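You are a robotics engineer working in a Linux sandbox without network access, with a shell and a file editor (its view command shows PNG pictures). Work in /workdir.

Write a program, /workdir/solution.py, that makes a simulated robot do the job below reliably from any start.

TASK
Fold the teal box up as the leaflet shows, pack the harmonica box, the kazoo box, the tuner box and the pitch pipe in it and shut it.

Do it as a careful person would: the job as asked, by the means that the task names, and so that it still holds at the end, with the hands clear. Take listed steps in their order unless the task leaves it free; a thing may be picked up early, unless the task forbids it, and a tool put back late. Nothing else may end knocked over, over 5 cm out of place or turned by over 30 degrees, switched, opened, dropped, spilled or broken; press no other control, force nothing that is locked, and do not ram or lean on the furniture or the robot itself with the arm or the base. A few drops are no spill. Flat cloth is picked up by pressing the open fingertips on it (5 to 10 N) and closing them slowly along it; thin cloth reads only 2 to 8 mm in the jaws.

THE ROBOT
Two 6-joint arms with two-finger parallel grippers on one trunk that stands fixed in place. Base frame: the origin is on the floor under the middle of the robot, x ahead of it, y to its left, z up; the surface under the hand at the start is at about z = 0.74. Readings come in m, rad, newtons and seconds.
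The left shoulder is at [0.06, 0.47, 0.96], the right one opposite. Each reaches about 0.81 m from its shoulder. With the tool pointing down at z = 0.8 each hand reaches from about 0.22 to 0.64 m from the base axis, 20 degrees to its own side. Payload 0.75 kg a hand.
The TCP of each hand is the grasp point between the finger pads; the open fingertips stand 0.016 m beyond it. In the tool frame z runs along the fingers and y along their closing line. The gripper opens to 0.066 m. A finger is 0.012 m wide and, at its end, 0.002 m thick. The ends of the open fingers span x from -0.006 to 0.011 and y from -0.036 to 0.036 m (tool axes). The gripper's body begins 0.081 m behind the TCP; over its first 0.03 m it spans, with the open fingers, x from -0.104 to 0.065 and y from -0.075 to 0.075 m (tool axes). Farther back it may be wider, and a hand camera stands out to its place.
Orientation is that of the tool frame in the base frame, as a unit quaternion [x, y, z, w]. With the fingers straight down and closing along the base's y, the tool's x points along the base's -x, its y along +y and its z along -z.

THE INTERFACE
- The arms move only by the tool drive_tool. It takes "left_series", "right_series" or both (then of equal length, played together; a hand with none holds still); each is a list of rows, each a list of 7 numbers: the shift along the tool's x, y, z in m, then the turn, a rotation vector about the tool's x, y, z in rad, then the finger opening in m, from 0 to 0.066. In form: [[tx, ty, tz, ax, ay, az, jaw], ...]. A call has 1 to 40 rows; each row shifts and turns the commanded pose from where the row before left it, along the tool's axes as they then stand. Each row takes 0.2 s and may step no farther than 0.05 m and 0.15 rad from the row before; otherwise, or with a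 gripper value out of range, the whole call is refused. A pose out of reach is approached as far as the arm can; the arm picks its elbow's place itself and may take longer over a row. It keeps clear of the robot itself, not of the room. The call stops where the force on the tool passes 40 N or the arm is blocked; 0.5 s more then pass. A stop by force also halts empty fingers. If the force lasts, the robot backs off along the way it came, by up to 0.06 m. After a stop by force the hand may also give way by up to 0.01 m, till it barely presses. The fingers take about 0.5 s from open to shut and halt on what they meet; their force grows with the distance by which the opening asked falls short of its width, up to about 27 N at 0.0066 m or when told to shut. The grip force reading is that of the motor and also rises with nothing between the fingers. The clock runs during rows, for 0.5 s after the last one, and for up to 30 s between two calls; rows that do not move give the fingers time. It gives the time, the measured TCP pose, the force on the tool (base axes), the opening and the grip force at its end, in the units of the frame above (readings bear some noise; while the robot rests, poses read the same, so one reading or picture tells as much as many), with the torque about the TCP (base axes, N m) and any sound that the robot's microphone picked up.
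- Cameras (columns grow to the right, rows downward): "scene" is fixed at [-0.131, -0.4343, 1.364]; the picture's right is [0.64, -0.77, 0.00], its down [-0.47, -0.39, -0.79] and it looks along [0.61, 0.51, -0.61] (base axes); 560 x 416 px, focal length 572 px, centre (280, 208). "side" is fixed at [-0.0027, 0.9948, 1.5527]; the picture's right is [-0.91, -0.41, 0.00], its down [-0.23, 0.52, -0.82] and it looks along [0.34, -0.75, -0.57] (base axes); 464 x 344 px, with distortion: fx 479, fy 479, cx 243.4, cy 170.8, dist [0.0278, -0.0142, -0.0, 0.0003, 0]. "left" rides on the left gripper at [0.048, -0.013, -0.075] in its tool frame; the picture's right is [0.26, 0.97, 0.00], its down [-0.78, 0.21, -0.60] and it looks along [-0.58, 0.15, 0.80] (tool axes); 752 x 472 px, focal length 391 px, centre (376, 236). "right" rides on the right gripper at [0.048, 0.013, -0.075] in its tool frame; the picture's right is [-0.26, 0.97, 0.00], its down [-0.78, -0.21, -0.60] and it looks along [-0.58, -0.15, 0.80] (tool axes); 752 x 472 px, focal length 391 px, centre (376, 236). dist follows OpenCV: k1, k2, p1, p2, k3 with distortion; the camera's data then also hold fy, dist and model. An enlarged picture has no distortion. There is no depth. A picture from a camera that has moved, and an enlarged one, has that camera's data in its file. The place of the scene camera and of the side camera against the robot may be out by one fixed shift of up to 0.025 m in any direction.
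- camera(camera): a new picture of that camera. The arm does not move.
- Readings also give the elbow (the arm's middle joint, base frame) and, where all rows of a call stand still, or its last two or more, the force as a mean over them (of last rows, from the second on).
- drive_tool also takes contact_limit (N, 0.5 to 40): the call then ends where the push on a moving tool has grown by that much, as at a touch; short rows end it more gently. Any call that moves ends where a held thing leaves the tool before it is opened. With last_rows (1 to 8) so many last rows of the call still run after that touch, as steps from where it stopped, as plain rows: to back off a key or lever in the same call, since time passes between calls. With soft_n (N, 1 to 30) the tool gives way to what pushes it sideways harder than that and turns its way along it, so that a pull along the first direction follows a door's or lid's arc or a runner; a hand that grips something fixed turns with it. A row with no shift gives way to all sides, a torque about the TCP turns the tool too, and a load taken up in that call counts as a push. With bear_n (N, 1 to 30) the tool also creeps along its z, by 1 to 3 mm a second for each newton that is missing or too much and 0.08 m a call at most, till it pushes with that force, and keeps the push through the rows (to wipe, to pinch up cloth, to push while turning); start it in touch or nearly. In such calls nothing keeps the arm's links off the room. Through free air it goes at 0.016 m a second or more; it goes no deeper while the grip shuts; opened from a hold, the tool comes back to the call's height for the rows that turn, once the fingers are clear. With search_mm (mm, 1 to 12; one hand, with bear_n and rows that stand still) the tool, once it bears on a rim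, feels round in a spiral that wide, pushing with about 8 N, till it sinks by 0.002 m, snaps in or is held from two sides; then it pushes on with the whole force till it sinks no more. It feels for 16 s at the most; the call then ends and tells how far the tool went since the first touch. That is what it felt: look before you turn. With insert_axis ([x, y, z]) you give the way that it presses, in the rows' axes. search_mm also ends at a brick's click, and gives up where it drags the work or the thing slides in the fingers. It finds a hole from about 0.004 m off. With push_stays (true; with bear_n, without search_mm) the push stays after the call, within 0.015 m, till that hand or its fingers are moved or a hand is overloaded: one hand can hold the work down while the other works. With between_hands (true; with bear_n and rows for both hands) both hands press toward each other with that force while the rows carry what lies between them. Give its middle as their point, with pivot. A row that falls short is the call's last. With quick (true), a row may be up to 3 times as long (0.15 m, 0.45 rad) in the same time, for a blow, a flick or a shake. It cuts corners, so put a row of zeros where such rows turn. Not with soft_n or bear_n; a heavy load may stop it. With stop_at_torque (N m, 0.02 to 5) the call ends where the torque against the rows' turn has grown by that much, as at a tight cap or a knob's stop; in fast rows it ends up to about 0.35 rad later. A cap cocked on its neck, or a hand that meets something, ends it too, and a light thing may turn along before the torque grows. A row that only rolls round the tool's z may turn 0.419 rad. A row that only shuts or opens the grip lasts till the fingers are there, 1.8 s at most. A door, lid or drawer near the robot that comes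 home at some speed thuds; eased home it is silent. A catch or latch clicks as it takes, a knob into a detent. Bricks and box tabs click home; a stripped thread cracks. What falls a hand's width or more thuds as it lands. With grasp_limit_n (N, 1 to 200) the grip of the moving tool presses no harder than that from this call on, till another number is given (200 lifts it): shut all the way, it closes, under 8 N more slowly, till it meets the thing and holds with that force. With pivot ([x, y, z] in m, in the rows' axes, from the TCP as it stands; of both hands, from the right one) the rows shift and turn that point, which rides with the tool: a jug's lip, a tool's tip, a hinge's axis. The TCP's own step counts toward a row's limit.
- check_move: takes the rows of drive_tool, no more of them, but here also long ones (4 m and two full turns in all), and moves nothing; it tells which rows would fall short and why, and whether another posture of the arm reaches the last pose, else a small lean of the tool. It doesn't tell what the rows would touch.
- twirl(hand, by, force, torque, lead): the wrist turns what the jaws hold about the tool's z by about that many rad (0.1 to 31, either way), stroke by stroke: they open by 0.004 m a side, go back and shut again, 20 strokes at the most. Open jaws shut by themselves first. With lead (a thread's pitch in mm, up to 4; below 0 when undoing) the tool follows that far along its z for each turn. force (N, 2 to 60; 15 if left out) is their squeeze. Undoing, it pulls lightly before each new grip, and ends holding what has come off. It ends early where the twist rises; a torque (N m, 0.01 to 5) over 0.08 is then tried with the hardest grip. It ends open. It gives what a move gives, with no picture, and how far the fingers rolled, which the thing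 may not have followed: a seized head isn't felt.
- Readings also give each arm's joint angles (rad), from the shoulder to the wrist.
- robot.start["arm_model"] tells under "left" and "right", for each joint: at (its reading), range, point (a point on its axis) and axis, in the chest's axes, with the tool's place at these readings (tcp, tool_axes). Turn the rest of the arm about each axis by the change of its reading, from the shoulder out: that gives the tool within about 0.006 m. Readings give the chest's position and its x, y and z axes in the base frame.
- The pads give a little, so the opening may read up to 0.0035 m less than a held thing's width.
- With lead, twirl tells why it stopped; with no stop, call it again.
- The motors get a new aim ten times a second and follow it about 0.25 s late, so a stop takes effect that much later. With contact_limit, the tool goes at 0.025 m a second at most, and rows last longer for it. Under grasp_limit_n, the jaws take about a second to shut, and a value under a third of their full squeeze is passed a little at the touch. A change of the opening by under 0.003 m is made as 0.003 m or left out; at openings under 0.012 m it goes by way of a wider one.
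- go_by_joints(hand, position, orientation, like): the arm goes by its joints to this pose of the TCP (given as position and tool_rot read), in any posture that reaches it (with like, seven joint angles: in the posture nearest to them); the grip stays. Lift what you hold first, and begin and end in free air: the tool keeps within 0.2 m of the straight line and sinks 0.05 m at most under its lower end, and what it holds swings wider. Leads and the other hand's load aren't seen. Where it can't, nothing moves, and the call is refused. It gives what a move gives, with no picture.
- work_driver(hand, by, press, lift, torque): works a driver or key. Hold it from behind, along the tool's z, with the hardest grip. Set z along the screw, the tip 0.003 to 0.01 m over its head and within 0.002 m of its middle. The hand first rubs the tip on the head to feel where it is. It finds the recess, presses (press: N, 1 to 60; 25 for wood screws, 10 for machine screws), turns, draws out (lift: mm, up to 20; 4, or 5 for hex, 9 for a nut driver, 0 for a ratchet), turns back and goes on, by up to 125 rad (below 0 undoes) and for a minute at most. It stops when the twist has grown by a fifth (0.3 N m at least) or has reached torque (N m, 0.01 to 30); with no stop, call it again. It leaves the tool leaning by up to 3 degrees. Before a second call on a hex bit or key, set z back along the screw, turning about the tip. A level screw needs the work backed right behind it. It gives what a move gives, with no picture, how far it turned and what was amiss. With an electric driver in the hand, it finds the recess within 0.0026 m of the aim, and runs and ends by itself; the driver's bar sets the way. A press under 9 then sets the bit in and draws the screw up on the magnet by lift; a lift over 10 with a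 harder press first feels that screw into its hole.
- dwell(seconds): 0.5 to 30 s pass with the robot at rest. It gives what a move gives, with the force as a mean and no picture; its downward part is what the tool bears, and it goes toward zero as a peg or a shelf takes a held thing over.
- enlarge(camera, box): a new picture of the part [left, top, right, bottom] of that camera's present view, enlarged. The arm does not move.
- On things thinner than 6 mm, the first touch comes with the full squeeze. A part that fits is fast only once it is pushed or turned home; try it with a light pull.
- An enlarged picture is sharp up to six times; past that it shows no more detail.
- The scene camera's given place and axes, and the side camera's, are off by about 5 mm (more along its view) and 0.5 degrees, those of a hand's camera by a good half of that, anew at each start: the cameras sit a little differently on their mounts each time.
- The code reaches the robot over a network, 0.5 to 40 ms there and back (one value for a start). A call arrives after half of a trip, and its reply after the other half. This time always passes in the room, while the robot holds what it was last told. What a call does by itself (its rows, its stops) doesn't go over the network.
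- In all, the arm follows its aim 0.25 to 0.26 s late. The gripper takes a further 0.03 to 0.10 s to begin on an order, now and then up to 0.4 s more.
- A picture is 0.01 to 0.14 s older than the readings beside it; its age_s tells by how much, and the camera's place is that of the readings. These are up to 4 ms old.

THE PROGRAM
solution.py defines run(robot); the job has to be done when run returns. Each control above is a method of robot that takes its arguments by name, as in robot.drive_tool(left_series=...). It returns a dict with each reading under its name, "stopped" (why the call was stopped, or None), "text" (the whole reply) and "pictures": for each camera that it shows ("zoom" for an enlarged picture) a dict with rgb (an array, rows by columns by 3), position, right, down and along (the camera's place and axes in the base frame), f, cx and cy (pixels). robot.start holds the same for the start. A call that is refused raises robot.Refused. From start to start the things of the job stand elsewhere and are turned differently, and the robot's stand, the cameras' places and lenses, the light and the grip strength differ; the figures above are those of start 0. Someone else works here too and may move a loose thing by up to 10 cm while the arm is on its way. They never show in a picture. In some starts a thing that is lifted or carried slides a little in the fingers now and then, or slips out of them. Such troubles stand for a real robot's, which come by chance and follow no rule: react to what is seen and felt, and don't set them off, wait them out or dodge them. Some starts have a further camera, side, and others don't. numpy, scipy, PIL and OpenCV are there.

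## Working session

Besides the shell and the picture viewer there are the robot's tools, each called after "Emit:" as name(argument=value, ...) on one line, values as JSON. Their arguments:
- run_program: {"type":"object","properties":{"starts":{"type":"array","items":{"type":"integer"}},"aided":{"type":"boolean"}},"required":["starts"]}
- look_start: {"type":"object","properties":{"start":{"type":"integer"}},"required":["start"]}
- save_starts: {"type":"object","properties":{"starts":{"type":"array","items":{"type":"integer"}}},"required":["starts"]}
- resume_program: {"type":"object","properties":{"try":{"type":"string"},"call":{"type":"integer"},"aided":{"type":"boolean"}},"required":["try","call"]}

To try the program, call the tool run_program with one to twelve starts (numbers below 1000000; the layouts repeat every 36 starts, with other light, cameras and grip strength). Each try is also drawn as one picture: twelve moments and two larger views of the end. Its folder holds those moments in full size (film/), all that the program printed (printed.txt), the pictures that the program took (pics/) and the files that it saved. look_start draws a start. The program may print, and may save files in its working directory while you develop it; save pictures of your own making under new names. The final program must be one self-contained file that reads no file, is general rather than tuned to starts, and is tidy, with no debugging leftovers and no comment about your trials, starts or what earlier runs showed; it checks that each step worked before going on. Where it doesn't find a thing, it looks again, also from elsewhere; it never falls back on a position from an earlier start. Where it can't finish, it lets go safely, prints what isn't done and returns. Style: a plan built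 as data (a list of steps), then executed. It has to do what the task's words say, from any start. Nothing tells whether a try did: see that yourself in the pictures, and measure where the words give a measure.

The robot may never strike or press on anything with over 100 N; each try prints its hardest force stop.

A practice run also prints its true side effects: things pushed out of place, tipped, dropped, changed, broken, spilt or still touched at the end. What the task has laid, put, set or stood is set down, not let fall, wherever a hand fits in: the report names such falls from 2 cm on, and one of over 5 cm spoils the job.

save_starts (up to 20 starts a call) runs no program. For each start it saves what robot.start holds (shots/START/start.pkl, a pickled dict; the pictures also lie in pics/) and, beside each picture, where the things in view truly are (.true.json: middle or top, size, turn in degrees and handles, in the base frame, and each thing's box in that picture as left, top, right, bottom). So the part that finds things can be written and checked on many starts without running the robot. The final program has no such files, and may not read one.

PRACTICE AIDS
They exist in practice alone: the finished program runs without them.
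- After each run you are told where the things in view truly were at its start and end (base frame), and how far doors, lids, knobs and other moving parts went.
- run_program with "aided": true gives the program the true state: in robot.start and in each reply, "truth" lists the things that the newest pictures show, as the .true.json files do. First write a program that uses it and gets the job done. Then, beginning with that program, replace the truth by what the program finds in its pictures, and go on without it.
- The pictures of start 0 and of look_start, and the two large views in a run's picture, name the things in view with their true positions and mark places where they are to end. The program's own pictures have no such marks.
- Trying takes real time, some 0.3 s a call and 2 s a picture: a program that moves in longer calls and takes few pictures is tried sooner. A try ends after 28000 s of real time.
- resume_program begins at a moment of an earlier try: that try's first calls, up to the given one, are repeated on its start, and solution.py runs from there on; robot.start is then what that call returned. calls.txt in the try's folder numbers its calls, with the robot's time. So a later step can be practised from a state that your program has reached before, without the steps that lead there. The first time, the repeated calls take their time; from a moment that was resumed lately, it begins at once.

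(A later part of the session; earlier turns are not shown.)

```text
truly, at the start (base frame, m): teal box middle [0.37, 0.276, 0.741], turned -1.0 degrees; harmonica box middle [0.386, -0.05, 0.759], turned -116.0 degrees; teal box inside top [0.37, 0.278, 0.743], turned -1.0 degrees; kazoo box middle [0.452, -0.08, 0.759], turned -113.0 degrees; tuner box middle [0.317, -0.019, 0.759], turned -119.0 degrees; pitch pipe middle [0.522, -0.111, 0.757], turned -114.0 degrees; teal box front wall middle [0.369, 0.175, 0.741], turned to -0.0 degrees (shut 90.0, open 0.0); teal box back wall middle [0.371, 0.377, 0.741], turned to -0.0 degrees (shut 90.0, open 0.0); teal box right side middle [0.491, 0.275, 0.741], turned to 0.0 degrees (shut 90.0, open 0.0); teal box wall top middle [0.369, 0.148, 0.741], turned to -0.0 degrees (shut 90.0, open 0.0); teal box left side middle [0.249, 0.277, 0.741], turned to 0.0 degrees (shut 90.0, open 0.0); teal box right front ear middle [0.49, 0.173, 0.741], turned to -0.0 degrees (shut 90.0, open 0.0); teal box right back ear middle [0.491, 0.375, 0.741], turned to 0.0 degrees (shut 90.0, open 0.0); teal box inner wall middle [0.368, 0.121, 0.741], turned to 0.0 degrees (shut 90.0, open 0.0); teal box left front ear middle [0.248, 0.175, 0.741], turned to -0.0 degrees (shut 90.0, open 0.0); teal box left back ear middle [0.25, 0.378, 0.741], turned to 0.0 degrees (shut 90.0, open 0.0)
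truly, at the end (base frame, m): teal box middle [0.342, 0.239, 0.742], turned 5.0 degrees; harmonica box middle [0.386, -0.05, 0.759], turned -116.0 degrees; teal box inside top [0.342, 0.24, 0.743], turned 5.0 degrees; kazoo box middle [0.452, -0.08, 0.759], turned -113.0 degrees; tuner box middle [0.317, -0.019, 0.759], turned -119.0 degrees; pitch pipe middle [0.522, -0.111, 0.757], turned -114.0 degrees; teal box lid middle [0.324, 0.434, 0.742], turned to -0.0 degrees (shut 90.0, open 0.0); teal box left back ear middle [0.225, 0.328, 0.763], turned to -9.3 degrees (shut 90.0, open 0.0); teal box left lid wing middle [0.214, 0.427, 0.742], turned to 0.9 degrees (shut 90.0, open 0.0); teal box back wall middle [0.333, 0.339, 0.742], turned to -0.0 degrees (shut 90.0, open 0.0); teal box lid flap middle [0.316, 0.525, 0.741], turned to 0.0 degrees (shut 90.0, open 0.0); teal box right back ear middle [0.435, 0.348, 0.765], turned to -5.1 degrees (shut 90.0, open 0.0); teal box right lid wing middle [0.434, 0.447, 0.742], turned to 0.2 degrees (shut 90.0, open 0.0); teal box left side middle [0.238, 0.229, 0.764], turned to 71.2 degrees (shut 90.0, open 0.0); teal box right side middle [0.442, 0.248, 0.765], turned to 80.4 degrees (shut 90.0, open 0.0); goods board middle [0.422, -0.066, 0.744], turned -114.0 degrees
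truly, parts that move: teal box front wall turns from 90 (shut) to 0 (open) degrees: -0 at the start, -2.7 to 0.4 on the way, 0.2 at the end; teal box back wall turns from 90 (shut) to 0 (open) degrees: -0 at the start, -0.9 to 2.5 on the way, -0 at the end; teal box right side turns from 90 (shut) to 0 (open) degrees: 0 at the start, 0 to 144.7 on the way, 80.4 at the end; teal box wall top turns from 90 (shut) to 0 (open) degrees: -0 at the start, -0.1 to 40.6 on the way, 12.4 at the end; teal box left side turns from 90 (shut) to 0 (open) degrees: 0 at the start, 0 to 146.8 on the way, 71.2 at the end; teal box right front ear turns from 90 (shut) to 0 (open) degrees: -0 at the start, -15.3 to 146.9 on the way, 77.3 at the end; teal box right back ear turns from 90 (shut) to 0 (open) degrees: 0 at the start, -15.4 to 0.6 on the way, -5.1 at the end; teal box inner wall turns from 90 (shut) to 0 (open) degrees: 0 at the start, -4.8 to 14 on the way, -1.3 at the end

start 37: the program ran to its end; ended at 1474 s after 1568 calls; force stops 1, the hardest at 40 N; side effects: none; picture: runs/054_start37/film.png
truly, at the start (base frame, m): teal box middle [0.447, 0.097, 0.741], turned 31.0 degrees; harmonica box middle [0.436, -0.191, 0.759], turned -112.0 degrees; teal box inside top [0.446, 0.098, 0.743], turned 31.0 degrees; kazoo box middle [0.504, -0.216, 0.759], turned -109.0 degrees; tuner box middle [0.365, -0.165, 0.759], turned -115.0 degrees; pitch pipe middle [0.577, -0.243, 0.757], turned -110.0 degrees; teal box left back ear middle [0.293, 0.122, 0.741], turned to 0.0 degrees (shut 90.0, open 0.0); teal box left side middle [0.343, 0.035, 0.741], turned to 0.0 degrees (shut 90.0, open 0.0); teal box back wall middle [0.396, 0.184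, 0.741], turned to -0.0 degrees (shut 90.0, open 0.0); teal box left lid wing middle [0.251, 0.212, 0.741], turned to 0.0 degrees (shut 90.0, open 0.0); teal box lid middle [0.348, 0.266, 0.741], turned to -0.0 degrees (shut 90.0, open 0.0); teal box left front ear middle [0.395, -0.053, 0.741], turned to -0.0 degrees (shut 90.0, open 0.0); teal box front wall middle [0.498, 0.01, 0.741], turned to -0.0 degrees (shut 90.0, open 0.0); goods board middle [0.473, -0.205, 0.744], turned -110.0 degrees; teal box right back ear middle [0.5, 0.244, 0.741], turned to 0.0 degrees (shut 90.0, open 0.0); teal box wall top middle [0.512, -0.014, 0.741], turned to -0.0 degrees (shut 90.0, open 0.0)
truly, at the end (base frame, m): teal box middle [0.358, 0.089, 0.741], turned -19.0 degrees; harmonica box middle [0.409, 0.078, 0.754], turned -108.0 degrees; teal box inside top [0.359, 0.09, 0.743], turned -19.0 degrees; kazoo box middle [0.362, 0.086, 0.754], turned -109.0 degrees; tuner box middle [0.323, 0.132, 0.754], turned -109.0 degrees; pitch pipe middle [0.304, 0.076, 0.752], turned -64.0 degrees; goods board middle [0.473, -0.205, 0.744], turned -110.0 degrees; teal box left back ear middle [0.317, 0.181, 0.766], turned to 89.5 degrees (shut 90.0, open 0.0); teal box wall top middle [0.334, 0.019, 0.789], turned to 92.9 degrees (shut 90.0, open 0.0); recorder rest middle [0.35, 0.655, 0.746], turned -90.0 degrees; teal box front wall middle [0.333, 0.016, 0.766], turned to 89.4 degrees (shut 90.0, open 0.0); teal box inner wall middle [0.335, 0.023, 0.766], turned to 86.2 degrees (shut 90.0, open 0.0); teal box back wall middle [0.384, 0.162, 0.766], turned to 88.6 degrees (shut 90.0, open 0.0); teal box lid flap middle [0.337, 0.027, 0.763], turned to 85.8 degrees (shut 90.0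, open 0.0); teal box left lid wing middle [0.273, 0.123, 0.768], turned to 90.0 degrees (shut 90.0, open 0.0); teal box left side middle [0.267, 0.121, 0.766], turned to 89.6 degrees (shut 90.0, open 0.0)
truly, parts that move: teal box left back ear turns from 90 (shut) to 0 (open) degrees: 0 at the start, -20.1 to 170.8 on the way, 89.5 at the end; teal box left side turns from 90 (shut) to 0 (open) degrees: 0 at the start, 0 to 146.4 on the way, 89.6 at the end; teal box back wall turns from 90 (shut) to 0 (open) degrees: -0 at the start, -1.4 to 90.5 on the way, 88.6 at the end; teal box left lid wing turns from 90 (shut) to 0 (open) degrees: 0 at the start, 0 to 166.8 on the way, 90 at the end; teal box lid turns from 90 (shut) to 0 (open) degrees: -0 at the start, -0.8 to 94.1 on the way, 94.1 at the end; teal box left front ear turns from 90 (shut) to 0 (open) degrees: -0 at the start, -19.9 to 146.7 on the way, 89.6 at the end; teal box front wall turns from 90 (shut) to 0 (open) degrees: -0 at the start, -4.1 to 92.6 on the way, 89.4 at the end; teal box right back ear turns from 90 (shut) to 0 (open) degrees: 0 at the start, -20.7 to 169.7 on the way, 89.5 at the end

start 40: the program ran to its end; ended at 1106 s after 1150 calls; force stops 0; side effects: none; picture: runs/054_start40/film.png
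truly, at the start (base frame, m): teal box middle [0.423, 0.163, 0.741], turned 20.0 degrees; harmonica box middle [0.446, -0.137, 0.759], turned -105.0 degrees; teal box inside top [0.423, 0.164, 0.743], turned 20.0 degrees; kazoo box middle [0.517, -0.154, 0.759], turned -102.0 degrees; tuner box middle [0.373, -0.119, 0.759], turned -108.0 degrees; pitch pipe middle [0.592, -0.172, 0.757], turned -104.0 degrees; goods board middle [0.485, -0.146, 0.744], turned -104.0 degrees; teal box left side middle [0.31, 0.122, 0.741], turned to 0.0 degrees (shut 90.0, open 0.0); teal box left front ear middle [0.345, 0.025, 0.741], turned to -0.0 degrees (shut 90.0, open 0.0); teal box left back ear middle [0.276, 0.216, 0.741], turned to 0.0 degrees (shut 90.0, open 0.0); teal box front wall middle [0.458, 0.068, 0.741], turned to -0.0 degrees (shut 90.0, open 0.0); teal box wall top middle [0.467, 0.042, 0.741], turned to -0.0 degrees (shut 90.0, open 0.0); teal box back wall middle [0.389, 0.257, 0.741], turned to -0.0 degrees (shut 90.0, open 0.0); teal box inner wall middle [0.476, 0.017, 0.741], turned to 0.0 degrees (shut 90.0, open 0.0); teal box left lid wing middle [0.252, 0.313, 0.741], turned to 0.0 degrees (shut 90.0, open 0.0); teal box right side middle [0.537, 0.204, 0.741], turned to 0.0 degrees (shut 90.0, open 0.0)
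truly, at the end (base frame, m): teal box middle [0.371, 0.194, 0.742], turned 1.0 degrees; harmonica box middle [0.446, -0.137, 0.759], turned -105.0 degrees; teal box inside top [0.371, 0.196, 0.743], turned 1.0 degrees; kazoo box middle [0.517, -0.154, 0.759], turned -102.0 degrees; tuner box middle [0.373, -0.119, 0.759], turned -108.0 degrees; pitch pipe middle [0.592, -0.172, 0.757], turned -104.0 degrees; teal box left lid wing middle [0.258, 0.392, 0.742], turned to 0.2 degrees (shut 90.0, open 0.0); teal box left back ear middle [0.267, 0.293, 0.765], turned to -6.1 degrees (shut 90.0, open 0.0); teal box lid middle [0.369, 0.39, 0.742], turned to -0.0 degrees (shut 90.0, open 0.0); teal box lid flap middle [0.368, 0.481, 0.742], turned to 0.2 degrees (shut 90.0, open 0.0); teal box back wall middle [0.37, 0.295, 0.742], turned to -0.0 degrees (shut 90.0, open 0.0); goods board middle [0.485, -0.146, 0.744], turned -104.0 degrees; teal box right lid wing middle [0.479, 0.395, 0.742], turned to 0.3 degrees (shut 90.0, open 0.0); teal box right back ear middle [0.475, 0.296, 0.764], turned to -2.0 degrees (shut 90.0, open 0.0); recorder foot joint middle [0.38, 0.63, 0.762], turned -90.0 degrees; teal box left side middle [0.271, 0.193, 0.765], turned to 80.9 degrees (shut 90.0, open 0.0)
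truly, parts that move: teal box left side turns from 90 (shut) to 0 (open) degrees: 0 at the start, 0 to 145.1 on the way, 80.9 at the end; teal box left front ear turns from 90 (shut) to 0 (open) degrees: -0 at the start, -16.9 to 147.5 on the way, 76.2 at the end; teal box left back ear turns from 90 (shut) to 0 (open) degrees: 0 at the start, -17.1 to 0.1 on the way, -6.1 at the end; teal box front wall turns from 90 (shut) to 0 (open) degrees: -0 at the start, -3.9 to 93.6 on the way, 13.3 at the end; teal box wall top turns from 90 (shut) to 0 (open) degrees: -0 at the start, -0.3 to 75.6 on the way, 15.3 at the end; teal box back wall turns from 90 (shut) to 0 (open) degrees: -0 at the start, -2.7 to 0.8 on the way, -0 at the end; teal box inner wall turns from 90 (shut) to 0 (open) degrees: 0 at the start, 0 to 121.2 on the way, 69.2 at the end; teal box left lid wing turns from 90 (shut) to 0 (open) degrees: 0 at the start, 0 to 0.3 on the way, 0.2 at the end

start 49: the program ran to its end; ended at 1696 s after 2344 calls; force stops 220, the hardest at 59 N; side effects: none; picture: runs/054_start49/film.png
truly, at the start (base frame, m): teal box middle [0.501, 0.277, 0.741], turned 28.0 degrees; harmonica box middle [0.498, -0.054, 0.759], turned 106.0 degrees; teal box inside top [0.5, 0.279, 0.743], turned 28.0 degrees; kazoo box middle [0.428, -0.076, 0.759], turned 109.0 degrees; tuner box middle [0.57, -0.032, 0.759], turned 103.0 degrees; pitch pipe middle [0.355, -0.099, 0.757], turned 107.0 degrees; goods board middle [0.46, -0.066, 0.744], turned 107.0 degrees; teal box left front ear middle [0.443, 0.13, 0.741], turned to -0.0 degrees (shut 90.0, open 0.0); teal box left side middle [0.395, 0.22, 0.741], turned to 0.0 degrees (shut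 90.0, open 0.0); teal box left back ear middle [0.347, 0.308, 0.741], turned to 0.0 degrees (shut 90.0, open 0.0); teal box left lid wing middle [0.309, 0.4, 0.741], turned to 0.0 degrees (shut 90.0, open 0.0); teal box inner wall middle [0.574, 0.141, 0.741], turned to -0.0 degrees (shut 90.0, open 0.0); teal box back wall middle [0.453, 0.366, 0.741], turned to -0.0 degrees (shut 90.0, open 0.0); teal box front wall middle [0.549, 0.188, 0.741], turned to -0.0 degrees (shut 90.0, open 0.0); teal box wall top middle [0.562, 0.164, 0.741], turned to -0.0 degrees (shut 90.0, open 0.0); teal box lid middle [0.408, 0.45, 0.741], turned to 0.0 degrees (shut 90.0, open 0.0)
truly, at the end (base frame, m): teal box middle [0.299, 0.199, 0.742], turned -12.0 degrees; harmonica box middle [0.499, -0.068, 0.759], turned 107.0 degrees; teal box inside top [0.3, 0.201, 0.744], turned -12.0 degrees; kazoo box middle [0.429, -0.111, 0.759], turned 112.0 degrees; tuner box middle [0.57, -0.045, 0.759], turned 104.0 degrees; pitch pipe middle [0.357, -0.116, 0.757], turned 108.0 degrees; teal box lid middle [0.34, 0.391, 0.742], turned to 0.0 degrees (shut 90.0, open 0.0); teal box left lid wing middle [0.232, 0.417, 0.742], turned to 1.0 degrees (shut 90.0, open 0.0); teal box left back ear middle [0.217, 0.319, 0.765], turned to -6.6 degrees (shut 90.0, open 0.0); teal box lid flap middle [0.358, 0.48, 0.742], turned to 0.1 degrees (shut 90.0, open 0.0); teal box back wall middle [0.32, 0.298, 0.743], turned to -0.7 degrees (shut 90.0, open 0.0); teal box right lid wing middle [0.448, 0.372, 0.742], turned to 0.6 degrees (shut 90.0, open 0.0); teal box right back ear middle [0.436, 0.273, 0.752], turned to -4.0 degrees (shut 90.0, open 0.0); teal box left side middle [0.199, 0.22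, 0.765], turned to 75.3 degrees (shut 90.0, open 0.0); goods board middle [0.461, -0.082, 0.744], turned 108.0 degrees; recorder foot joint middle [0.38, 0.68, 0.762], turned -90.0 degrees
truly, parts that move: teal box left front ear turns from 90 (shut) to 0 (open) degrees: -0 at the start, -20.8 to 145.7 on the way, 55.2 at the end; teal box left side turns from 90 (shut) to 0 (open) degrees: 0 at the start, 0 to 146.9 on the way, 75.3 at the end; teal box left back ear turns from 90 (shut) to 0 (open) degrees: 0 at the start, -20.9 to 0.1 on the way, -6.6 at the end; teal box left lid wing turns from 90 (shut) to 0 (open) degrees: 0 at the start, 0 to 1.6 on the way, 1 at the end; teal box inner wall turns from 90 (shut) to 0 (open) degrees: -0 at the start, -0 to 111.7 on the way, 46.3 at the end; teal box back wall turns from 90 (shut) to 0 (open) degrees: -0 at the start, -0.9 to 1.3 on the way, -0.7 at the end; teal box front wall turns from 90 (shut) to 0 (open) degrees: -0 at the start, -4.9 to 91.8 on the way, 12.8 at the end; teal box wall top turns from 90 (shut) to 0 (open) degrees: -0 at the start, -0 to 88.1 on the way, 23.5 at the end

start 77: the program ran to its end; ended at 1322 s after 1397 calls; force stops 3, the hardest at 44 N; side effects: none; picture: runs/054_start77/film.png
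truly, at the start (base frame, m): teal box middle [0.521, 0.237, 0.741], turned 5.0 degrees; harmonica box middle [0.402, -0.121, 0.759], turned -77.0 degrees; teal box inside top [0.521, 0.238, 0.743], turned 5.0 degrees; kazoo box middle [0.473, -0.103, 0.759], turned -74.0 degrees; tuner box middle [0.33, -0.14, 0.759], turned -80.0 degrees; pitch pipe middle [0.548, -0.084, 0.757], turned -76.0 degrees; goods board middle [0.441, -0.112, 0.744], turned -76.0 degrees; teal box left front ear middle [0.41, 0.124, 0.741], turned to -0.0 degrees (shut 90.0, open 0.0); teal box left side middle [0.401, 0.226, 0.741], turned to 0.0 degrees (shut 90.0, open 0.0); teal box inner wall middle [0.535, 0.082, 0.741], turned to 0.0 degrees (shut 90.0, open 0.0); teal box wall top middle [0.533, 0.109, 0.741], turned to -0.0 degrees (shut 90.0, open 0.0); teal box front wall middle [0.53, 0.136, 0.741], turned to -0.0 degrees (shut 90.0, open 0.0); teal box left back ear middle [0.392, 0.326, 0.741], turned to 0.0 degrees (shut 90.0, open 0.0)
truly, at the end (base frame, m): teal box middle [0.358, 0.085, 0.741], turned -20.0 degrees; harmonica box middle [0.409, 0.07, 0.754], turned -110.0 degrees; teal box inside top [0.359, 0.086, 0.743], turned -20.0 degrees; kazoo box middle [0.365, 0.084, 0.754], turned -109.0 degrees; tuner box middle [0.323, 0.126, 0.754], turned -109.0 degrees; pitch pipe middle [0.304, 0.069, 0.752], turned -44.0 degrees; goods board middle [0.441, -0.112, 0.744], turned -76.0 degrees; teal box wall top middle [0.332, 0.016, 0.789], turned to 91.1 degrees (shut 90.0, open 0.0); teal box left back ear middle [0.318, 0.178, 0.766], turned to 89.6 degrees (shut 90.0, open 0.0); teal box right front ear middle [0.396, -0.008, 0.766], turned to 89.6 degrees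 (shut 90.0, open 0.0); teal box front wall middle [0.331, 0.012, 0.766], turned to 89.4 degrees (shut 90.0, open 0.0); teal box inner wall middle [0.334, 0.019, 0.766], turned to 88.0 degrees (shut 90.0, open 0.0); teal box lid flap middle [0.335, 0.022, 0.763], turned to 87.5 degrees (shut 90.0, open 0.0); recorder foot joint middle [0.379, 0.68, 0.762], turned -90.0 degrees; teal box back wall middle [0.385, 0.156, 0.766], turned to 90.0 degrees (shut 90.0, open 0.0); teal box left lid wing middle [0.272, 0.119, 0.768], turned to 88.7 degrees (shut 90.0, open 0.0)
truly, parts that move: teal box left front ear turns from 90 (shut) to 0 (open) degrees: -0 at the start, -17.8 to 147 on the way, 89.6 at the end; teal box left side turns from 90 (shut) to 0 (open) degrees: 0 at the start, 0 to 142.1 on the way, 89.5 at the end; teal box inner wall turns from 90 (shut) to 0 (open) degrees: 0 at the start, -0.1 to 111.1 on the way, 88 at the end; teal box wall top turns from 90 (shut) to 0 (open) degrees: -0 at the start, -0.2 to 97.1 on the way, 91.1 at the end; teal box front wall turns from 90 (shut) to 0 (open) degrees: -0 at the start, -3.3 to 92.1 on the way, 89.4 at the end; teal box left back ear turns from 90 (shut) to 0 (open) degrees: 0 at the start, -18.1 to 172 on the way, 89.6 at the end; teal box back wall turns from 90 (shut) to 0 (open) degrees: -0 at the start, -1.1 to 90.5 on the way, 90 at the end; teal box left lid wing turns from 90 (shut) to 0 (open) degrees: 0 at the start, 0 to 161.7 on the way, 88.7 at the end

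start 51: the program ran to its end; ended at 1429 s after 1518 calls; force stops 1, the hardest at 40 N; side effects: none; picture: runs/054_start51/film.png
truly, at the start (base frame, m): teal box middle [0.377, 0.128, 0.741], turned 8.0 degrees; harmonica box middle [0.392, -0.176, 0.759], turned -92.0 degrees; teal box inside top [0.376, 0.129, 0.743], turned 8.0 degrees; kazoo box middle [0.465, -0.176, 0.759], turned -89.0 degrees; tuner box middle [0.317, -0.175, 0.759], turned -95.0 degrees; pitch pipe middle [0.542, -0.177, 0.757], turned -91.0 degrees; teal box left side middle [0.257, 0.11, 0.741], turned to 0.0 degrees (shut 90.0, open 0.0); teal box front wall middle [0.392, 0.028, 0.741], turned to -0.0 degrees (shut 90.0, open 0.0); teal box back wall middle [0.362, 0.227, 0.741], turned to -0.0 degrees (shut 90.0, open 0.0); teal box left front ear middle [0.273, 0.009, 0.741], turned to -0.0 degrees (shut 90.0, open 0.0); teal box wall top middle [0.396, 0.001, 0.741], turned to -0.0 degrees (shut 90.0, open 0.0); teal box left back ear middle [0.243, 0.209, 0.741], turned to 0.0 degrees (shut 90.0, open 0.0); goods board middle [0.432, -0.176, 0.744], turned -91.0 degrees; teal box inner wall middle [0.399, -0.026, 0.741], turned to 0.0 degrees (shut 90.0, open 0.0); teal box right side middle [0.496, 0.146, 0.741], turned to 0.0 degrees (shut 90.0, open 0.0); teal box right front ear middle [0.511, 0.044, 0.741], turned to -0.0 degrees (shut 90.0, open 0.0)
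truly, at the end (base frame, m): teal box middle [0.365, 0.084, 0.741], turned -19.0 degrees; harmonica box middle [0.417, 0.072, 0.754], turned -109.0 degrees; teal box inside top [0.366, 0.086, 0.743], turned -19.0 degrees; kazoo box middle [0.371, 0.082, 0.754], turned -110.0 degrees; tuner box middle [0.331, 0.128, 0.754], turned -108.0 degrees; goods board middle [0.432, -0.176, 0.744], turned -91.0 degrees; recorder foot joint middle [0.33, 0.63, 0.762], turned -90.0 degrees; teal box left back ear middle [0.323, 0.177, 0.766], turned to 89.5 degrees (shut 90.0, open 0.0); teal box wall top middle [0.341, 0.015, 0.789], turned to 91.9 degrees (shut 90.0, open 0.0); teal box right front ear middle [0.405, -0.007, 0.766], turned to 89.6 degrees (shut 90.0, open 0.0); teal box front wall middle [0.34, 0.012, 0.766], turned to 89.4 degrees (shut 90.0, open 0.0); teal box inner wall middle [0.342, 0.019, 0.766], turned to 87.2 degrees (shut 90.0, open 0.0); teal box lid flap middle [0.343, 0.022, 0.763], turned to 86.9 degrees (shut 90.0, open 0.0); teal box back wall middle [0.39, 0.157, 0.766], turned to 89.5 degrees (shut 90.0, open 0.0); teal box left front ear middle [0.277, 0.037, 0.766], turned to 89.6 degrees (shut 90.0, open 0.0); recorder middle joint middle [0.267, 0.705, 0.76], turned -90.0 degrees
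truly, parts that move: teal box left side turns from 90 (shut) to 0 (open) degrees: 0 at the start, 0 to 147.8 on the way, 89.5 at the end; teal box front wall turns from 90 (shut) to 0 (open) degrees: -0 at the start, -3.3 to 92.6 on the way, 89.4 at the end; teal box back wall turns from 90 (shut) to 0 (open) degrees: -0 at the start, -1.2 to 90.5 on the way, 89.5 at the end; teal box left front ear turns from 90 (shut) to 0 (open) degrees: -0 at the start, -23.6 to 147.7 on the way, 89.6 at the end; teal box wall top turns from 90 (shut) to 0 (open) degrees: -0 at the start, -0.1 to 97.1 on the way, 91.9 at the end; teal box left back ear turns from 90 (shut) to 0 (open) degrees: 0 at the start, -23.8 to 168.1 on the way, 89.5 at the end; teal box inner wall turns from 90 (shut) to 0 (open) degrees: 0 at the start, -0.3 to 110.5 on the way, 87.2 at the end; teal box right side turns from 90 (shut) to 0 (open) degrees: 0 at the start, 0 to 149.5 on the way, 89.5 at the end
```

```bash
cd /workdir; for s in 10 18 53; do echo "=== $s"; n=$(grep -n TROUBLE runs/054_start$s/log.txt | head -1 | cut -d: -f1); sed -n "$((n-14)),\$p" runs/054_start$s/log.txt | grep -v "^left\|^right" | cut -c1-330 | head -42; done
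```

```text
=== 10
    touch z -0.2 press 19 F 26 u 0.3 gap 62.4 of 61.0 grip 6
390   fold 81 RS=77 LF=-5 gap 50.2 of 50.1
397 look37 l 119/119 RS=28 | RS=29~1.2 sd1.1 err 9,3,0 
    touch z 0.5 press 23 F 27 u -0.5 gap 57.0 of 56.4 grip 6
415   fold 83 RS=93 gap 38.2 of 45.3
424 look38 l 107/107 box 307,221,-3 RS=40 | RS=41~0.7 sd1.2 err 9,3,0 
    touch z -0.1 press 19 F 25 u -0.5 gap 56.0 of 60.4 grip 2
436   fold 117 RS=122 gap 24.3 of 28.7
444 look39 l 87/88 RS=61 | RS=62~0.7 sd1.3 err 10,2,0 
458   laid 158 box 295,228,-5 RS=145 RF=-16 RB=-16 
468 look40 l 98/98 box 306,225,-3 RS=81 RF=-6 RB=-6 | RS=82~0.3 sd1.0 err 10,2,-0 
468 == 6 turn the left front ear in box 306,225,-3 LS=81 RS=81 LF=-5 RF=-6 LB=-8 RB=-6 
    place [0.375 0.195] 0 cost 4 slack [16]
472 look41 l 105/121 | LS=81~0.3 sd0.9 err 10,2,-0 
472 TROUBLE carry:1017 | go:833 | travel:260 | play:221 Unreachable("left hand would fall short: row 3, 4 (row 3: the arm would meet the robot's body; short by 0.019 m and 0.035 rad; no clear posture reaches the last pose from here)")
482 look42 l 184/211 |  sd1.1 err 10,1,-0 
    place [0.375 0.195] 0 cost 4 slack [16]
489 look43 l 105/117 | LS=80~0.2 sd0.8 err 10,1,-0 
489 TROUBLE carry:1017 | go:833 | travel:260 | play:221 Unreachable("left hand would fall short: row 3, 4 (row 3: the arm would meet the robot's body; short by 0.019 m and 0.035 rad; no clear posture reaches the last pose from here)")
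499 look44 l 185/212 |  sd1.1 err 9,3,0 
    place [0.375 0.195] 0 cost 4 slack [16]
506 look45 l 103/115 | LS=80~0.2 sd0.8 err 9,3,-0 
506 TROUBLE carry:1017 | go:833 | travel:260 | play:221 Unreachable("left hand would fall short: row 3, 4 (row 3: the arm would meet the robot's body; short by 0.019 m and 0.035 rad; no clear posture reaches the last pose from here)")
516 look46 l 174/187 |  sd1.1 err 10,1,-0 
    place [0.375 0.195] 0 cost 4 slack [16]
524 look47 l 103/116 | LS=80~0.2 sd0.8 err 10,2,-0 
524 TROUBLE carry:1017 | go:833 | travel:260 | play:221 Unreachable("left hand would fall short: row 3, 4 (row 3: the arm would meet the robot's body; short by 0.018 m and 0.035 rad; no clear posture reaches the last pose from here)")
FAILED run:1948 | carry_out:1842 Failed(Unreachable("left hand would fall short: row 3, 4 (row 3: the arm would meet the robot's body; short by 0.018 m and 0.035 rad; no clear posture reaches the last pose from here)"))
530 == END box 306,225,-3 LS=81 RS=81 LF=-5 RF=-6 LB=-8 RB=-6 
=== 18
568   up 87,55 LF=101 RF=103 WT=40 IW=8 r F[ -6 -11  11] miss[0 0 2]
570   up 84,84 LS=91 RS=91 FW=85 LF=94 RF=93 WT=95 r F[-2 -2 11] miss[-5 -2 -4]
578 look44 l 41/41 LF=89 RF=89 WT=92 |  sd2.3 err 0,-1,0 
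579   freed r F[1 5 0] miss[1 1 4]
584   above WT=89 r F[1 3 1] miss[-1  1  4]
586   taken LF=92 RF=92 gap 36.5 l F[ 7 -8  5] miss[-3  0 -4] r F[3 3 0] miss[0 1 5]
593   eased FW=88 WT=92 gap 34.4
   STOP stopped in row 15 (left hand): the held thing left the tool; the commanded pose is now the measured one
598   down box 374,201,0 WT=87 IW=74 z 16.1
598   curl gap 21.7
599   low box 384,191,2 tilt1 LS=88 WT=77 IW=92 z 18.0
602   curl WT=71 IW=109 gap 8.7
604   seat WT=78 IW=102 gap 14.3 z 13.8
610 look45 r 221/229 |  sd1.3 err 0,0,0 
610 TROUBLE close_front:1387 | curl_inner_wall:1357 | pin:1415 | bear:856 | go:833 | travel:260 | play:221 Unreachable('right hand would fall short: row 4, 5 (row 4: the arm would meet the other arm; short by 0.017 m and 0.07 rad; no clear posture reaches the last pose from here; it does with the tool turned by [-0.052, -0.209, 
628 look46 l 163/165 |  sd1.1 err -1,-0,0 
    place [0.375 0.195] 0 cost 0 slack [59, 58]
635 look47 l 167/177 | LS=88~0.2 sd0.8 err -0,-0,0 
646 look48 l 157/167 box 375,196,0 | LS=88~0.3 sd1.2 err -0,0,0 
651 look49 l UNSEEN 136/140 | FW=90~0.6 IW=179~2.0 sd0.8 err -0,0,0 
656 look50 l UNSEEN 126/127 | FW=90~0.5 IW=179~2.1 sd0.9 err 0,0,0 
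662 look51 l UNSEEN 186/202 | FW=90~0.4 IW=179~2.0 sd0.7 err -0,-0,0 
spot box [0.006 0.    0.   ] 0 0.764
670 look55 l UNSEEN 182/184 | FW=90~0.4 IW=179~2.1 sd0.8 err -0,0,0 
670 TROUBLE close_front:1380 | inspect:852 Failed('cannot make out the front wall and inner wall')
682 look56 l 163/165 |  sd1.1 err -1,-1,-0 
    place [0.375 0.195] 0 cost 0 slack [59, 58]
689 look57 l 159/169 | LS=88~0.2 sd0.8 err -1,-0,0 
694 look58 l UNSEEN 137/141 | FW=89~0.5 IW=179~2.3 sd0.7 err -1,-0,0 
699 look59 l UNSEEN 128/128 | FW=89~0.5 IW=179~2.3 sd0.8 err -1,-0,0 
705 look60 l UNSEEN 189/201 | FW=90~0.4 IW=179~2.2 sd0.7 err -1,-0,0 
spot box [0.006 0.    0.   ] 0 0.765
713 look64 l UNSEEN 180/184 | FW=90~0.3 IW=179~2.3 sd0.8 err -0,-0,0 
713 TROUBLE close_front:1380 | inspect:852 Failed('cannot make out the front wall and inner wall')
724 look65 l 162/164 |  sd1.1 err -0,-0,0 
    place [0.375 0.195] 0 cost 0 slack [59, 58]
732 look66 l 150/168 | LS=88~0.3 sd0.8 err -0,0,0 
736 look67 l UNSEEN 133/139 | FW=89~0.6 IW=179~2.5 sd0.7 err -1,0,0 
742 look68 l UNSEEN 128/128 | FW=89~0.5 IW=179~2.5 sd0.8 err -0,0,0 
748 look69 l UNSEEN 188/201 | FW=89~0.4 IW=179~2.5 sd0.6 err -1,0,0 
spot box [0.006 0.    0.   ] 0 0.764
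756 look73 l UNSEEN 183/187 | FW=89~0.4 IW=179~2.5 sd0.8 err -1,0,0 
=== 53
662 look46 r 176/233 box 346,236,3 tilt2 |  sd1.3 err 0,2,0 FW+90 IW+168 LF+22 RS+8
671   bears tilt2 LS=77 LF=14 right z 51.0 push 24 F [1. 2. 9.]
671   pinned tilt2 r F[1 2 9] miss[ -4 -21 -45]
672   seat gap 6.8 z 6.6
685 look47 r BAD 130/228 tilt2 LF=39 |  sd1.3 err -3,5,-1 FW+90 IW+168 LS+14 LF+51 RS+9
694   bears tilt2 LS=73 LF=9 right z 51.0 push 24 F [ -5. -12.  10.]
694   pinned tilt2 r F[ -6 -12  10] miss[ -9 -20 -46]
695   seat RF=96 gap 6.5 z 5.4
708 look48 r BAD 113/221 tilt2 LF=33 |  sd1.3 err -3,5,-1 FW+90 IW+168 LS+17 LF+57 RS+10
716   bears tilt2 RS=78 LF=10 right z 51.0 push 24 F [3. 7. 8.]
716   pinned tilt2 r F[3 6 8] miss[ -8 -21 -46]
718   seat box 343,235,5 LF=7 gap 6.2 z 4.1
    tell [np.int64(-53), np.int64(64), np.int64(-17), np.int64(-59)]
735 look50 l 146/152 box 342,239,5 LF=31 RF=77 | FW=-0~0.9 sd0.7 err 0,2,0 
735 TROUBLE close_front:1392 Failed('the inner wall is not in its slots')
747 look51 l 107/109 |  sd1.1 err -0,2,0 
    place [0.355 0.25 ] 0 cost 59 slack [18, 110]
754 look52 l 94/101 | LS=71~0.3 sd0.8 err 0,2,0 
754 TROUBLE carry:1017 | go:833 | travel:260 | play:221 Unreachable("left hand would fall short: row 4 (row 4: the arm would meet the robot's body; short by 0.023 m and 0.07 rad; no clear posture reaches the last pose from here)")
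764 look53 l 113/115 |  sd1.1 err 2,1,0 
    place [0.355 0.25 ] 0 cost 59 slack [18, 110]
771 look54 l 94/103 | LS=71~0.3 sd0.8 err 1,1,0 
771 TROUBLE carry:1017 | go:833 | travel:260 | play:221 Unreachable("left hand would fall short: row 4 (row 4: the arm would meet the robot's body; short by 0.022 m and 0.07 rad; no clear posture reaches the last pose from here)")
781 look55 l 109/112 |  sd1.1 err 1,2,-0 
    place [0.355 0.25 ] 0 cost 59 slack [18, 110]
787 look56 l 94/101 | LS=71~0.3 sd0.8 err 1,1,0 
787 TROUBLE carry:1017 | go:833 | travel:260 | play:221 Unreachable("left hand would fall short: row 4 (row 4: the arm would meet the robot's body; short by 0.023 m and 0.07 rad; no clear posture reaches the last pose from here; it does with the tool turned by [-0.07, 0.524, 0.0] rad about the base axes)")
FAILED run:1948 | carry_out:1842 Failed(Unreachable("left hand would fall short: row 4 (row 4: the arm would meet the robot's body; short by 0.023 m and 0.07 rad; no clear posture reaches the last pose from here; it does with the tool turned by [-0.07, 0.524, 0.0] rad about the base axes)"))
794 == END box 342,239,5 LS=71 RS=80 LF=31 RF=77 LB=-9 RB=-5 WT=12 
```

```bash
cd /workdir && sed -n '/== 4 /,/== 6 /p' runs/054_start10/log.txt | cut -c1-140 | sed -n '1,4p;24,56p'; echo; sed -n '/== 8 /,/look46/p' runs/054_start53/log.txt | cut -c1-170
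```

```text
67 == 4 raise the left side box 354,142,-11 
71 look15 l 106/107 |  sd0.9 err 10,2,0 
    place [0.404 0.154] -10.881 cost 11 slack [39]
77   bears left z 3.4 push 12 F [-1.  1. 20.]
218 look24 l 118/124 box 385,194,0 | LS=81~0.3 sd1.2 err 9,3,0 
222 look25 l 102/102 | RS=0~0.3 sd0.9 err 9,2,-0 
    touch z 1.3 press 17 F 20 u -2.9 gap 60.0 of 61.7 grip 10
242   fold 38 RS=39 gap 56.8 of 57.7
250 look26 l 113/115 RS=13 | RS=13~1.2 sd0.9 err 9,2,-0 
    touch z 1.0 press 16 F 21 u 0.9 gap 60.6 of 59.5 grip 5
268   fold 65 RS=67 gap 51.8 of 53.8
275 look27 l 142/143 RS=24 | RS=24~1.3 sd1.3 err 9,2,-0 
    touch z 0.5 press 17 F 23 u 0.6 gap 59.2 of 59.1 grip 4
291   fold 80 RS=85 gap 44.2 of 48.5
299 look28 l 102/102 box 381,197,0 RS=36 | RS=36~0.8 sd1.3 err 9,2,-0 
    touch z -0.1 press 19 F 27 u -0.8 gap 53.0 of 58.6 grip 2
312   fold 100 RS=104 gap 34.7 of 38.5
320 look29 l 99/102 box 378,198,-1 RS=52 | RS=52~0.5 sd1.3 err 9,1,1 
   STOP stopped in row 10 (left hand): the held thing left the tool; the commanded pose is now the measured one
337   laid 152 box 294,225,-7 tilt1 RS=1 
347 look30 l BAD 0/98 box 310,220,-3 RS=18 | RS=77~9.0 sd3.3 err 77,-21,3 RS+59 RF-6 RB-6
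351 look31 l BAD 42/80 | RS=77~1.6 sd1.5 err 77,-21,3 RS+59 RF-6 RB-6
357 look32 l BAD 26/246 | RS=77~2.9 sd2.6 err 77,-21,3 RS+59 RF-6 RB-6
spot box [-0.054  0.012  0.   ] 0 0.674
368 look36 l 182/185 | RS=23~1.9 sd0.9 err 9,2,0 RS+5
    touch z -0.2 press 19 F 26 u 0.3 gap 62.4 of 61.0 grip 6
390   fold 81 RS=77 LF=-5 gap 50.2 of 50.1
397 look37 l 119/119 RS=28 | RS=29~1.2 sd1.1 err 9,3,0 
    touch z 0.5 press 23 F 27 u -0.5 gap 57.0 of 56.4 grip 6
415   fold 83 RS=93 gap 38.2 of 45.3
424 look38 l 107/107 box 307,221,-3 RS=40 | RS=41~0.7 sd1.2 err 9,3,0 
    touch z -0.1 press 19 F 25 u -0.5 gap 56.0 of 60.4 grip 2
436   fold 117 RS=122 gap 24.3 of 28.7
444 look39 l 87/88 RS=61 | RS=62~0.7 sd1.3 err 10,2,0 
458   laid 158 box 295,228,-5 RS=145 RF=-16 RB=-16 
468 look40 l 98/98 box 306,225,-3 RS=81 RF=-6 RB=-6 | RS=82~0.3 sd1.0 err 10,2,-0 
468 == 6 turn the left front ear in box 306,225,-3 LS=81 RS=81 LF=-5 RF=-6 LB=-8 RB=-6 

503 == 8 bend the inner wall box 366,254,2 LS=82 RS=81 LF=76 RF=77 LB=-10 RB=-5 
508 look39 l 181/187 | IW=-1~0.5 sd0.8 err -0,1,-0 
    touch z 1.4 press 12 F 18 u -5.3 gap 58.0 of 62.5 grip 9
525   fold 38 WT=24 IW=13 gap 50.4 of 56.6
532 look40 l 202/207 WT=7 IW=-1 | IW=6~0.5 sd0.8 err -1,2,-0 
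    touch z 1.0 press 20 F 26 u -0.4 gap 59.0 of 60.2 grip 9
554   fold 52 WT=41 IW=14 gap 52.5 of 56.4
561 look41 l 152/157 box 364,259,2 WT=15 IW=-1 | IW=15~0.5 sd0.8 err -1,2,-0 
561 == 9 raise the front wall and roll the inner wall over box 364,259,2 LS=82 RS=81 LF=76 RF=77 LB=-10 RB=-5 WT=15 
    place [0.345 0.245] 0 cost 58 slack [26, 114]
566 look42 l 134/139 | LS=82~0.2 sd0.6 err -0,2,-0 
582 look43 l 110/114 box 344,244,0 | LS=82~0.3 sd1.2 err 0,2,0 
586 look44 l 197/238 | FW=0~0.3 IW=16~1.1 sd0.7 err 1,1,0 
597   bears left z 6.4 push 23 F [ 4. -6. 19.]
608   up 14,34 WT=12 r F[ 0  1 -8] miss[-2  3  5]
610   up 42,33 r F[ -6 -15   2] miss[-2  1  3]
612   up 16,17 r F[1 2 5] miss[ 1 -2  0]
618   up 41,33 r F[ -6 -13   4] miss[-3  5  3]
620   up 88,33 r F[ -5 -14   5] miss[-5  4  1]
622   up 87,55 r F[ -8 -18   4] miss[ -7  -4 -13]
623   up 84,84 LS=92 LF=70 r F[ -5 -16  12] miss[  1 -10 -14]
632 look45 l 25/37 |  sd4.7 err 3,2,0 FW+85 IW+89 LF+22 RF+14
633   freed r F[0 1 4] miss[-1  0  0]
638   above r F[1 4 4] miss[0 0 0]
640   taken RF=82 gap 35.9 l F[ 2 -2  4] miss[-1  0 -2] r F[1 4 4] miss[0 0 1]
648   eased LS=82 RF=88 gap 33.0
651   down RF=94 z 12.6
651   curl gap 23.1
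652   low RF=84 z 6.2
654   curl box 346,240,3 tilt3 RF=93 gap 1.8
656   seat box 346,232,3 gap 7.0 z 6.0
662 look46 r 176/233 box 346,236,3 tilt2 |  sd1.3 err 0,2,0 FW+90 IW+168 LF+22 RS+8
```

```bash
cd /workdir && sed -n '/== 8 /,$p' runs/054_start40/log.txt | cut -c1-170 | head -75
```

```text
465 == 8 bend the inner wall box 371,197,0 LS=81 RS=80 LF=77 RF=77 LB=-6 
470 look38 l 186/203 | IW=-0~0.5 sd1.0 err 4,-2,-0 
    touch z -0.8 press 19 F 24 u 0.7 gap 59.6 of 61.6 grip 9
492   fold 38 WT=21 IW=20 gap 52.2 of 58.0
499 look39 l 173/182 box 370,202,0 WT=5 IW=4 | IW=9~0.5 sd1.0 err 5,-1,-1 
    touch z -0.5 press 17 F 23 u -0.0 gap 57.3 of 58.9 grip 6
519   fold 53 WT=24 IW=34 gap 50.0 of 55.1
526 look40 l 151/164 WT=6 IW=11 | IW=18~0.4 sd1.0 err 4,-1,-0 
526 == 9 raise the front wall and roll the inner wall over box 370,204,-1 LS=81 RS=80 LF=77 RF=77 LB=-6 WT=6 IW=11 
    place [0.375 0.195] 0 cost 0 slack [59, 58]
531 look41 l 104/107 | LS=81~0.2 sd0.7 err 4,-1,-0 
543 look42 l 103/104 box 372,195,0 | LS=81~0.3 sd1.2 err 4,-2,-1 
548 look43 l 170/183 | FW=-0~0.3 IW=18~1.1 sd0.9 err 4,-2,-0 
559   bears left z 6.2 push 23 F [ 3. -4. 21.]
568   up 13,37 FW=14 WT=23 IW=31 r F[ 0 -2 -8] miss[4 2 7]
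570   up 42,36 FW=44 IW=27 r F[ -6 -13   3] miss[4 0 3]
571   up 16,20 FW=19 WT=10 IW=14 r F[1 3 4] miss[0 0 1]
576   up 41,36 FW=51 WT=14 IW=19 r F[ -7 -15   3] miss[3 1 2]
578   up 88,36 LS=76 RS=76 FW=92 LF=96 RF=96 WT=17 IW=22 r F[ -5 -12   7] miss[4 1 1]
580   up 87,55 LF=105 RF=104 WT=22 IW=27 r F[ -5 -10   9] miss[2 0 2]
582   up 84,84 WT=38 IW=32 r F[-1 -6 16] miss[2 0 6]
590 look44 l 30/33 IW=26 |  sd2.8 err 8,2,-0 IW+37 LS+9 LF-14 RS+6 RF-14
591   freed r F[1 3 0] miss[1 1 4]
596   above WT=35 r F[1 1 0] miss[1 1 5]
598   taken LS=81 RS=81 WT=42 IW=42 gap 37.0 l F[ 3 -3 11] miss[0 2 5] r F[ 1  3 -1] miss[ 2 -1  4]
606   eased LF=102 IW=52 gap 36.3
610   down box 373,198,0 LS=85 RS=85 LF=92 RF=92 IW=105 z 30.2
610   curl gap 26.3
611   low IW=112 z 16.8
614   curl WT=58 IW=121 gap 8.9
616   seat gap 13.7 z 16.8
622 look45 r 213/219 box 372,201,0 |  sd1.3 err 6,-1,-1 
631   bears LS=88 RS=88 right z 54.5 push 24 F [ 7. 15. 30.]
631   pinned r F[ 7 15 30] miss[-1  0  0]
632   seat WT=66 IW=113 gap 14.1 z 14.8
646 look46 r 221/226 WT=61 IW=119 |  sd1.3 err 5,-0,-0 
653   bears box 373,204,1 right z 54.1 push 24 F [-1. -2. 26.]
653   pinned r F[-1 -2 26] miss[ 0 -2 -1]
655   seat box 371,200,2 WT=75 IW=105 gap 14.8 z 12.8
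668 look47 r 219/222 tilt1 WT=67 IW=113 |  sd1.2 err 6,-1,-0 
676   bears right z 53.2 push 24 F [ 6. 13. 28.]
676   pinned r F[ 6 13 28] miss[ 0 -2 -1]
678   seat WT=70 IW=110 gap 14.8 z 10.1
    tell [np.int64(-52), np.int64(-60), np.int64(64), np.int64(35)]
695 look49 l 216/297 box 373,197,1 LS=82 RS=82 FW=54 LF=82 RF=82 WT=42 IW=68 | FW=43~3.1 sd1.9 err 5,4,-0 FW-11 IW-62
695 TROUBLE close_front:1392 Failed('the inner wall is not in its slots')
710 look50 l 133/213 |  sd0.9 err 3,10,-0 FW-10 IW-62
    place [0.375 0.195] 0 cost 0 slack [59, 58]
724 look51 l 64/98 | LS=82~0.3 sd0.8 err 3,10,-0 IW-28
740 look52 l 98/130 box 370,187,1 | LS=81~0.3 sd1.3 err 4,6,-1 IW-24
746 look53 l UNSEEN 80/117 | FW=48~1.2 IW=92~1.2 sd0.9 err 5,2,-1 FW-4 IW-17
752 look54 l 112/112 | FW=50~0.7 IW=110~0.7 sd1.0 err 5,1,-1 FW-3
764   bears left z 6.1 push 23 F [ 2. -2. 28.]
774   up 72,78 r F[ 7 17 -5] miss[-1  6  8]
776   up 88,78 r F[2 2 5] miss[-1  3  2]
778   up 87,82 r F[-4 -9  8] miss[0 3 4]
779   up 84,84 FW=48 r F[ 1  2 11] miss[0 1 1]
788 look55 l 30/33 IW=71 |  sd2.8 err 6,8,-1 FW+40 IW-12 LF+11 RF+11
789   freed r F[ 0  2 -3] miss[ 0 -1  0]
794   above r F[ 1  1 -2] miss[ 0 -1  0]
796   taken LS=87 RS=87 LF=85 RF=85 IW=75 gap 34.8 l F[ 0 -1 15] miss[ 1 -2 11] r F[ 1 -1 -1] miss[ 1 -2  0]
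803   eased LS=90 RS=90 LF=88 RF=88 WT=46 gap 34.4
807   down tilt4 z 46.3
810   eased gap 31.1
814   down tilt1 IW=78 z 46.6
818   eased gap 30.7
822   down tilt1 z 46.5
824 TROUBLE close_front:1387 | curl_inner_wall:1345 Failed('the inner wall catches on the ears')
835 look56 l 216/249 box 372,184,0 LS=82 RS=82 FW=45 LF=79 RF=79 WT=43 IW=69 |  sd1.0 err 4,-1,-0 IW-27
    place [0.375 0.195] 0 cost 0 slack [59, 58]
845 look57 l 148/164 | LS=81~0.2 sd0.8 err 4,-2,-0 IW-27
857 look58 l 147/164 box 372,194,0 | LS=81~0.3 sd1.2 err 4,-3,-1 IW-25
864 look59 l 163/244 | FW=45~0.7 IW=31~0.4 sd0.9 err 4,-2,-1 IW-79
877   bears left z 6.4 push 23 F [ 3. -0. 31.]
885   up 71,46 r F[ -6 -14   4] miss[-2  5  5]
```

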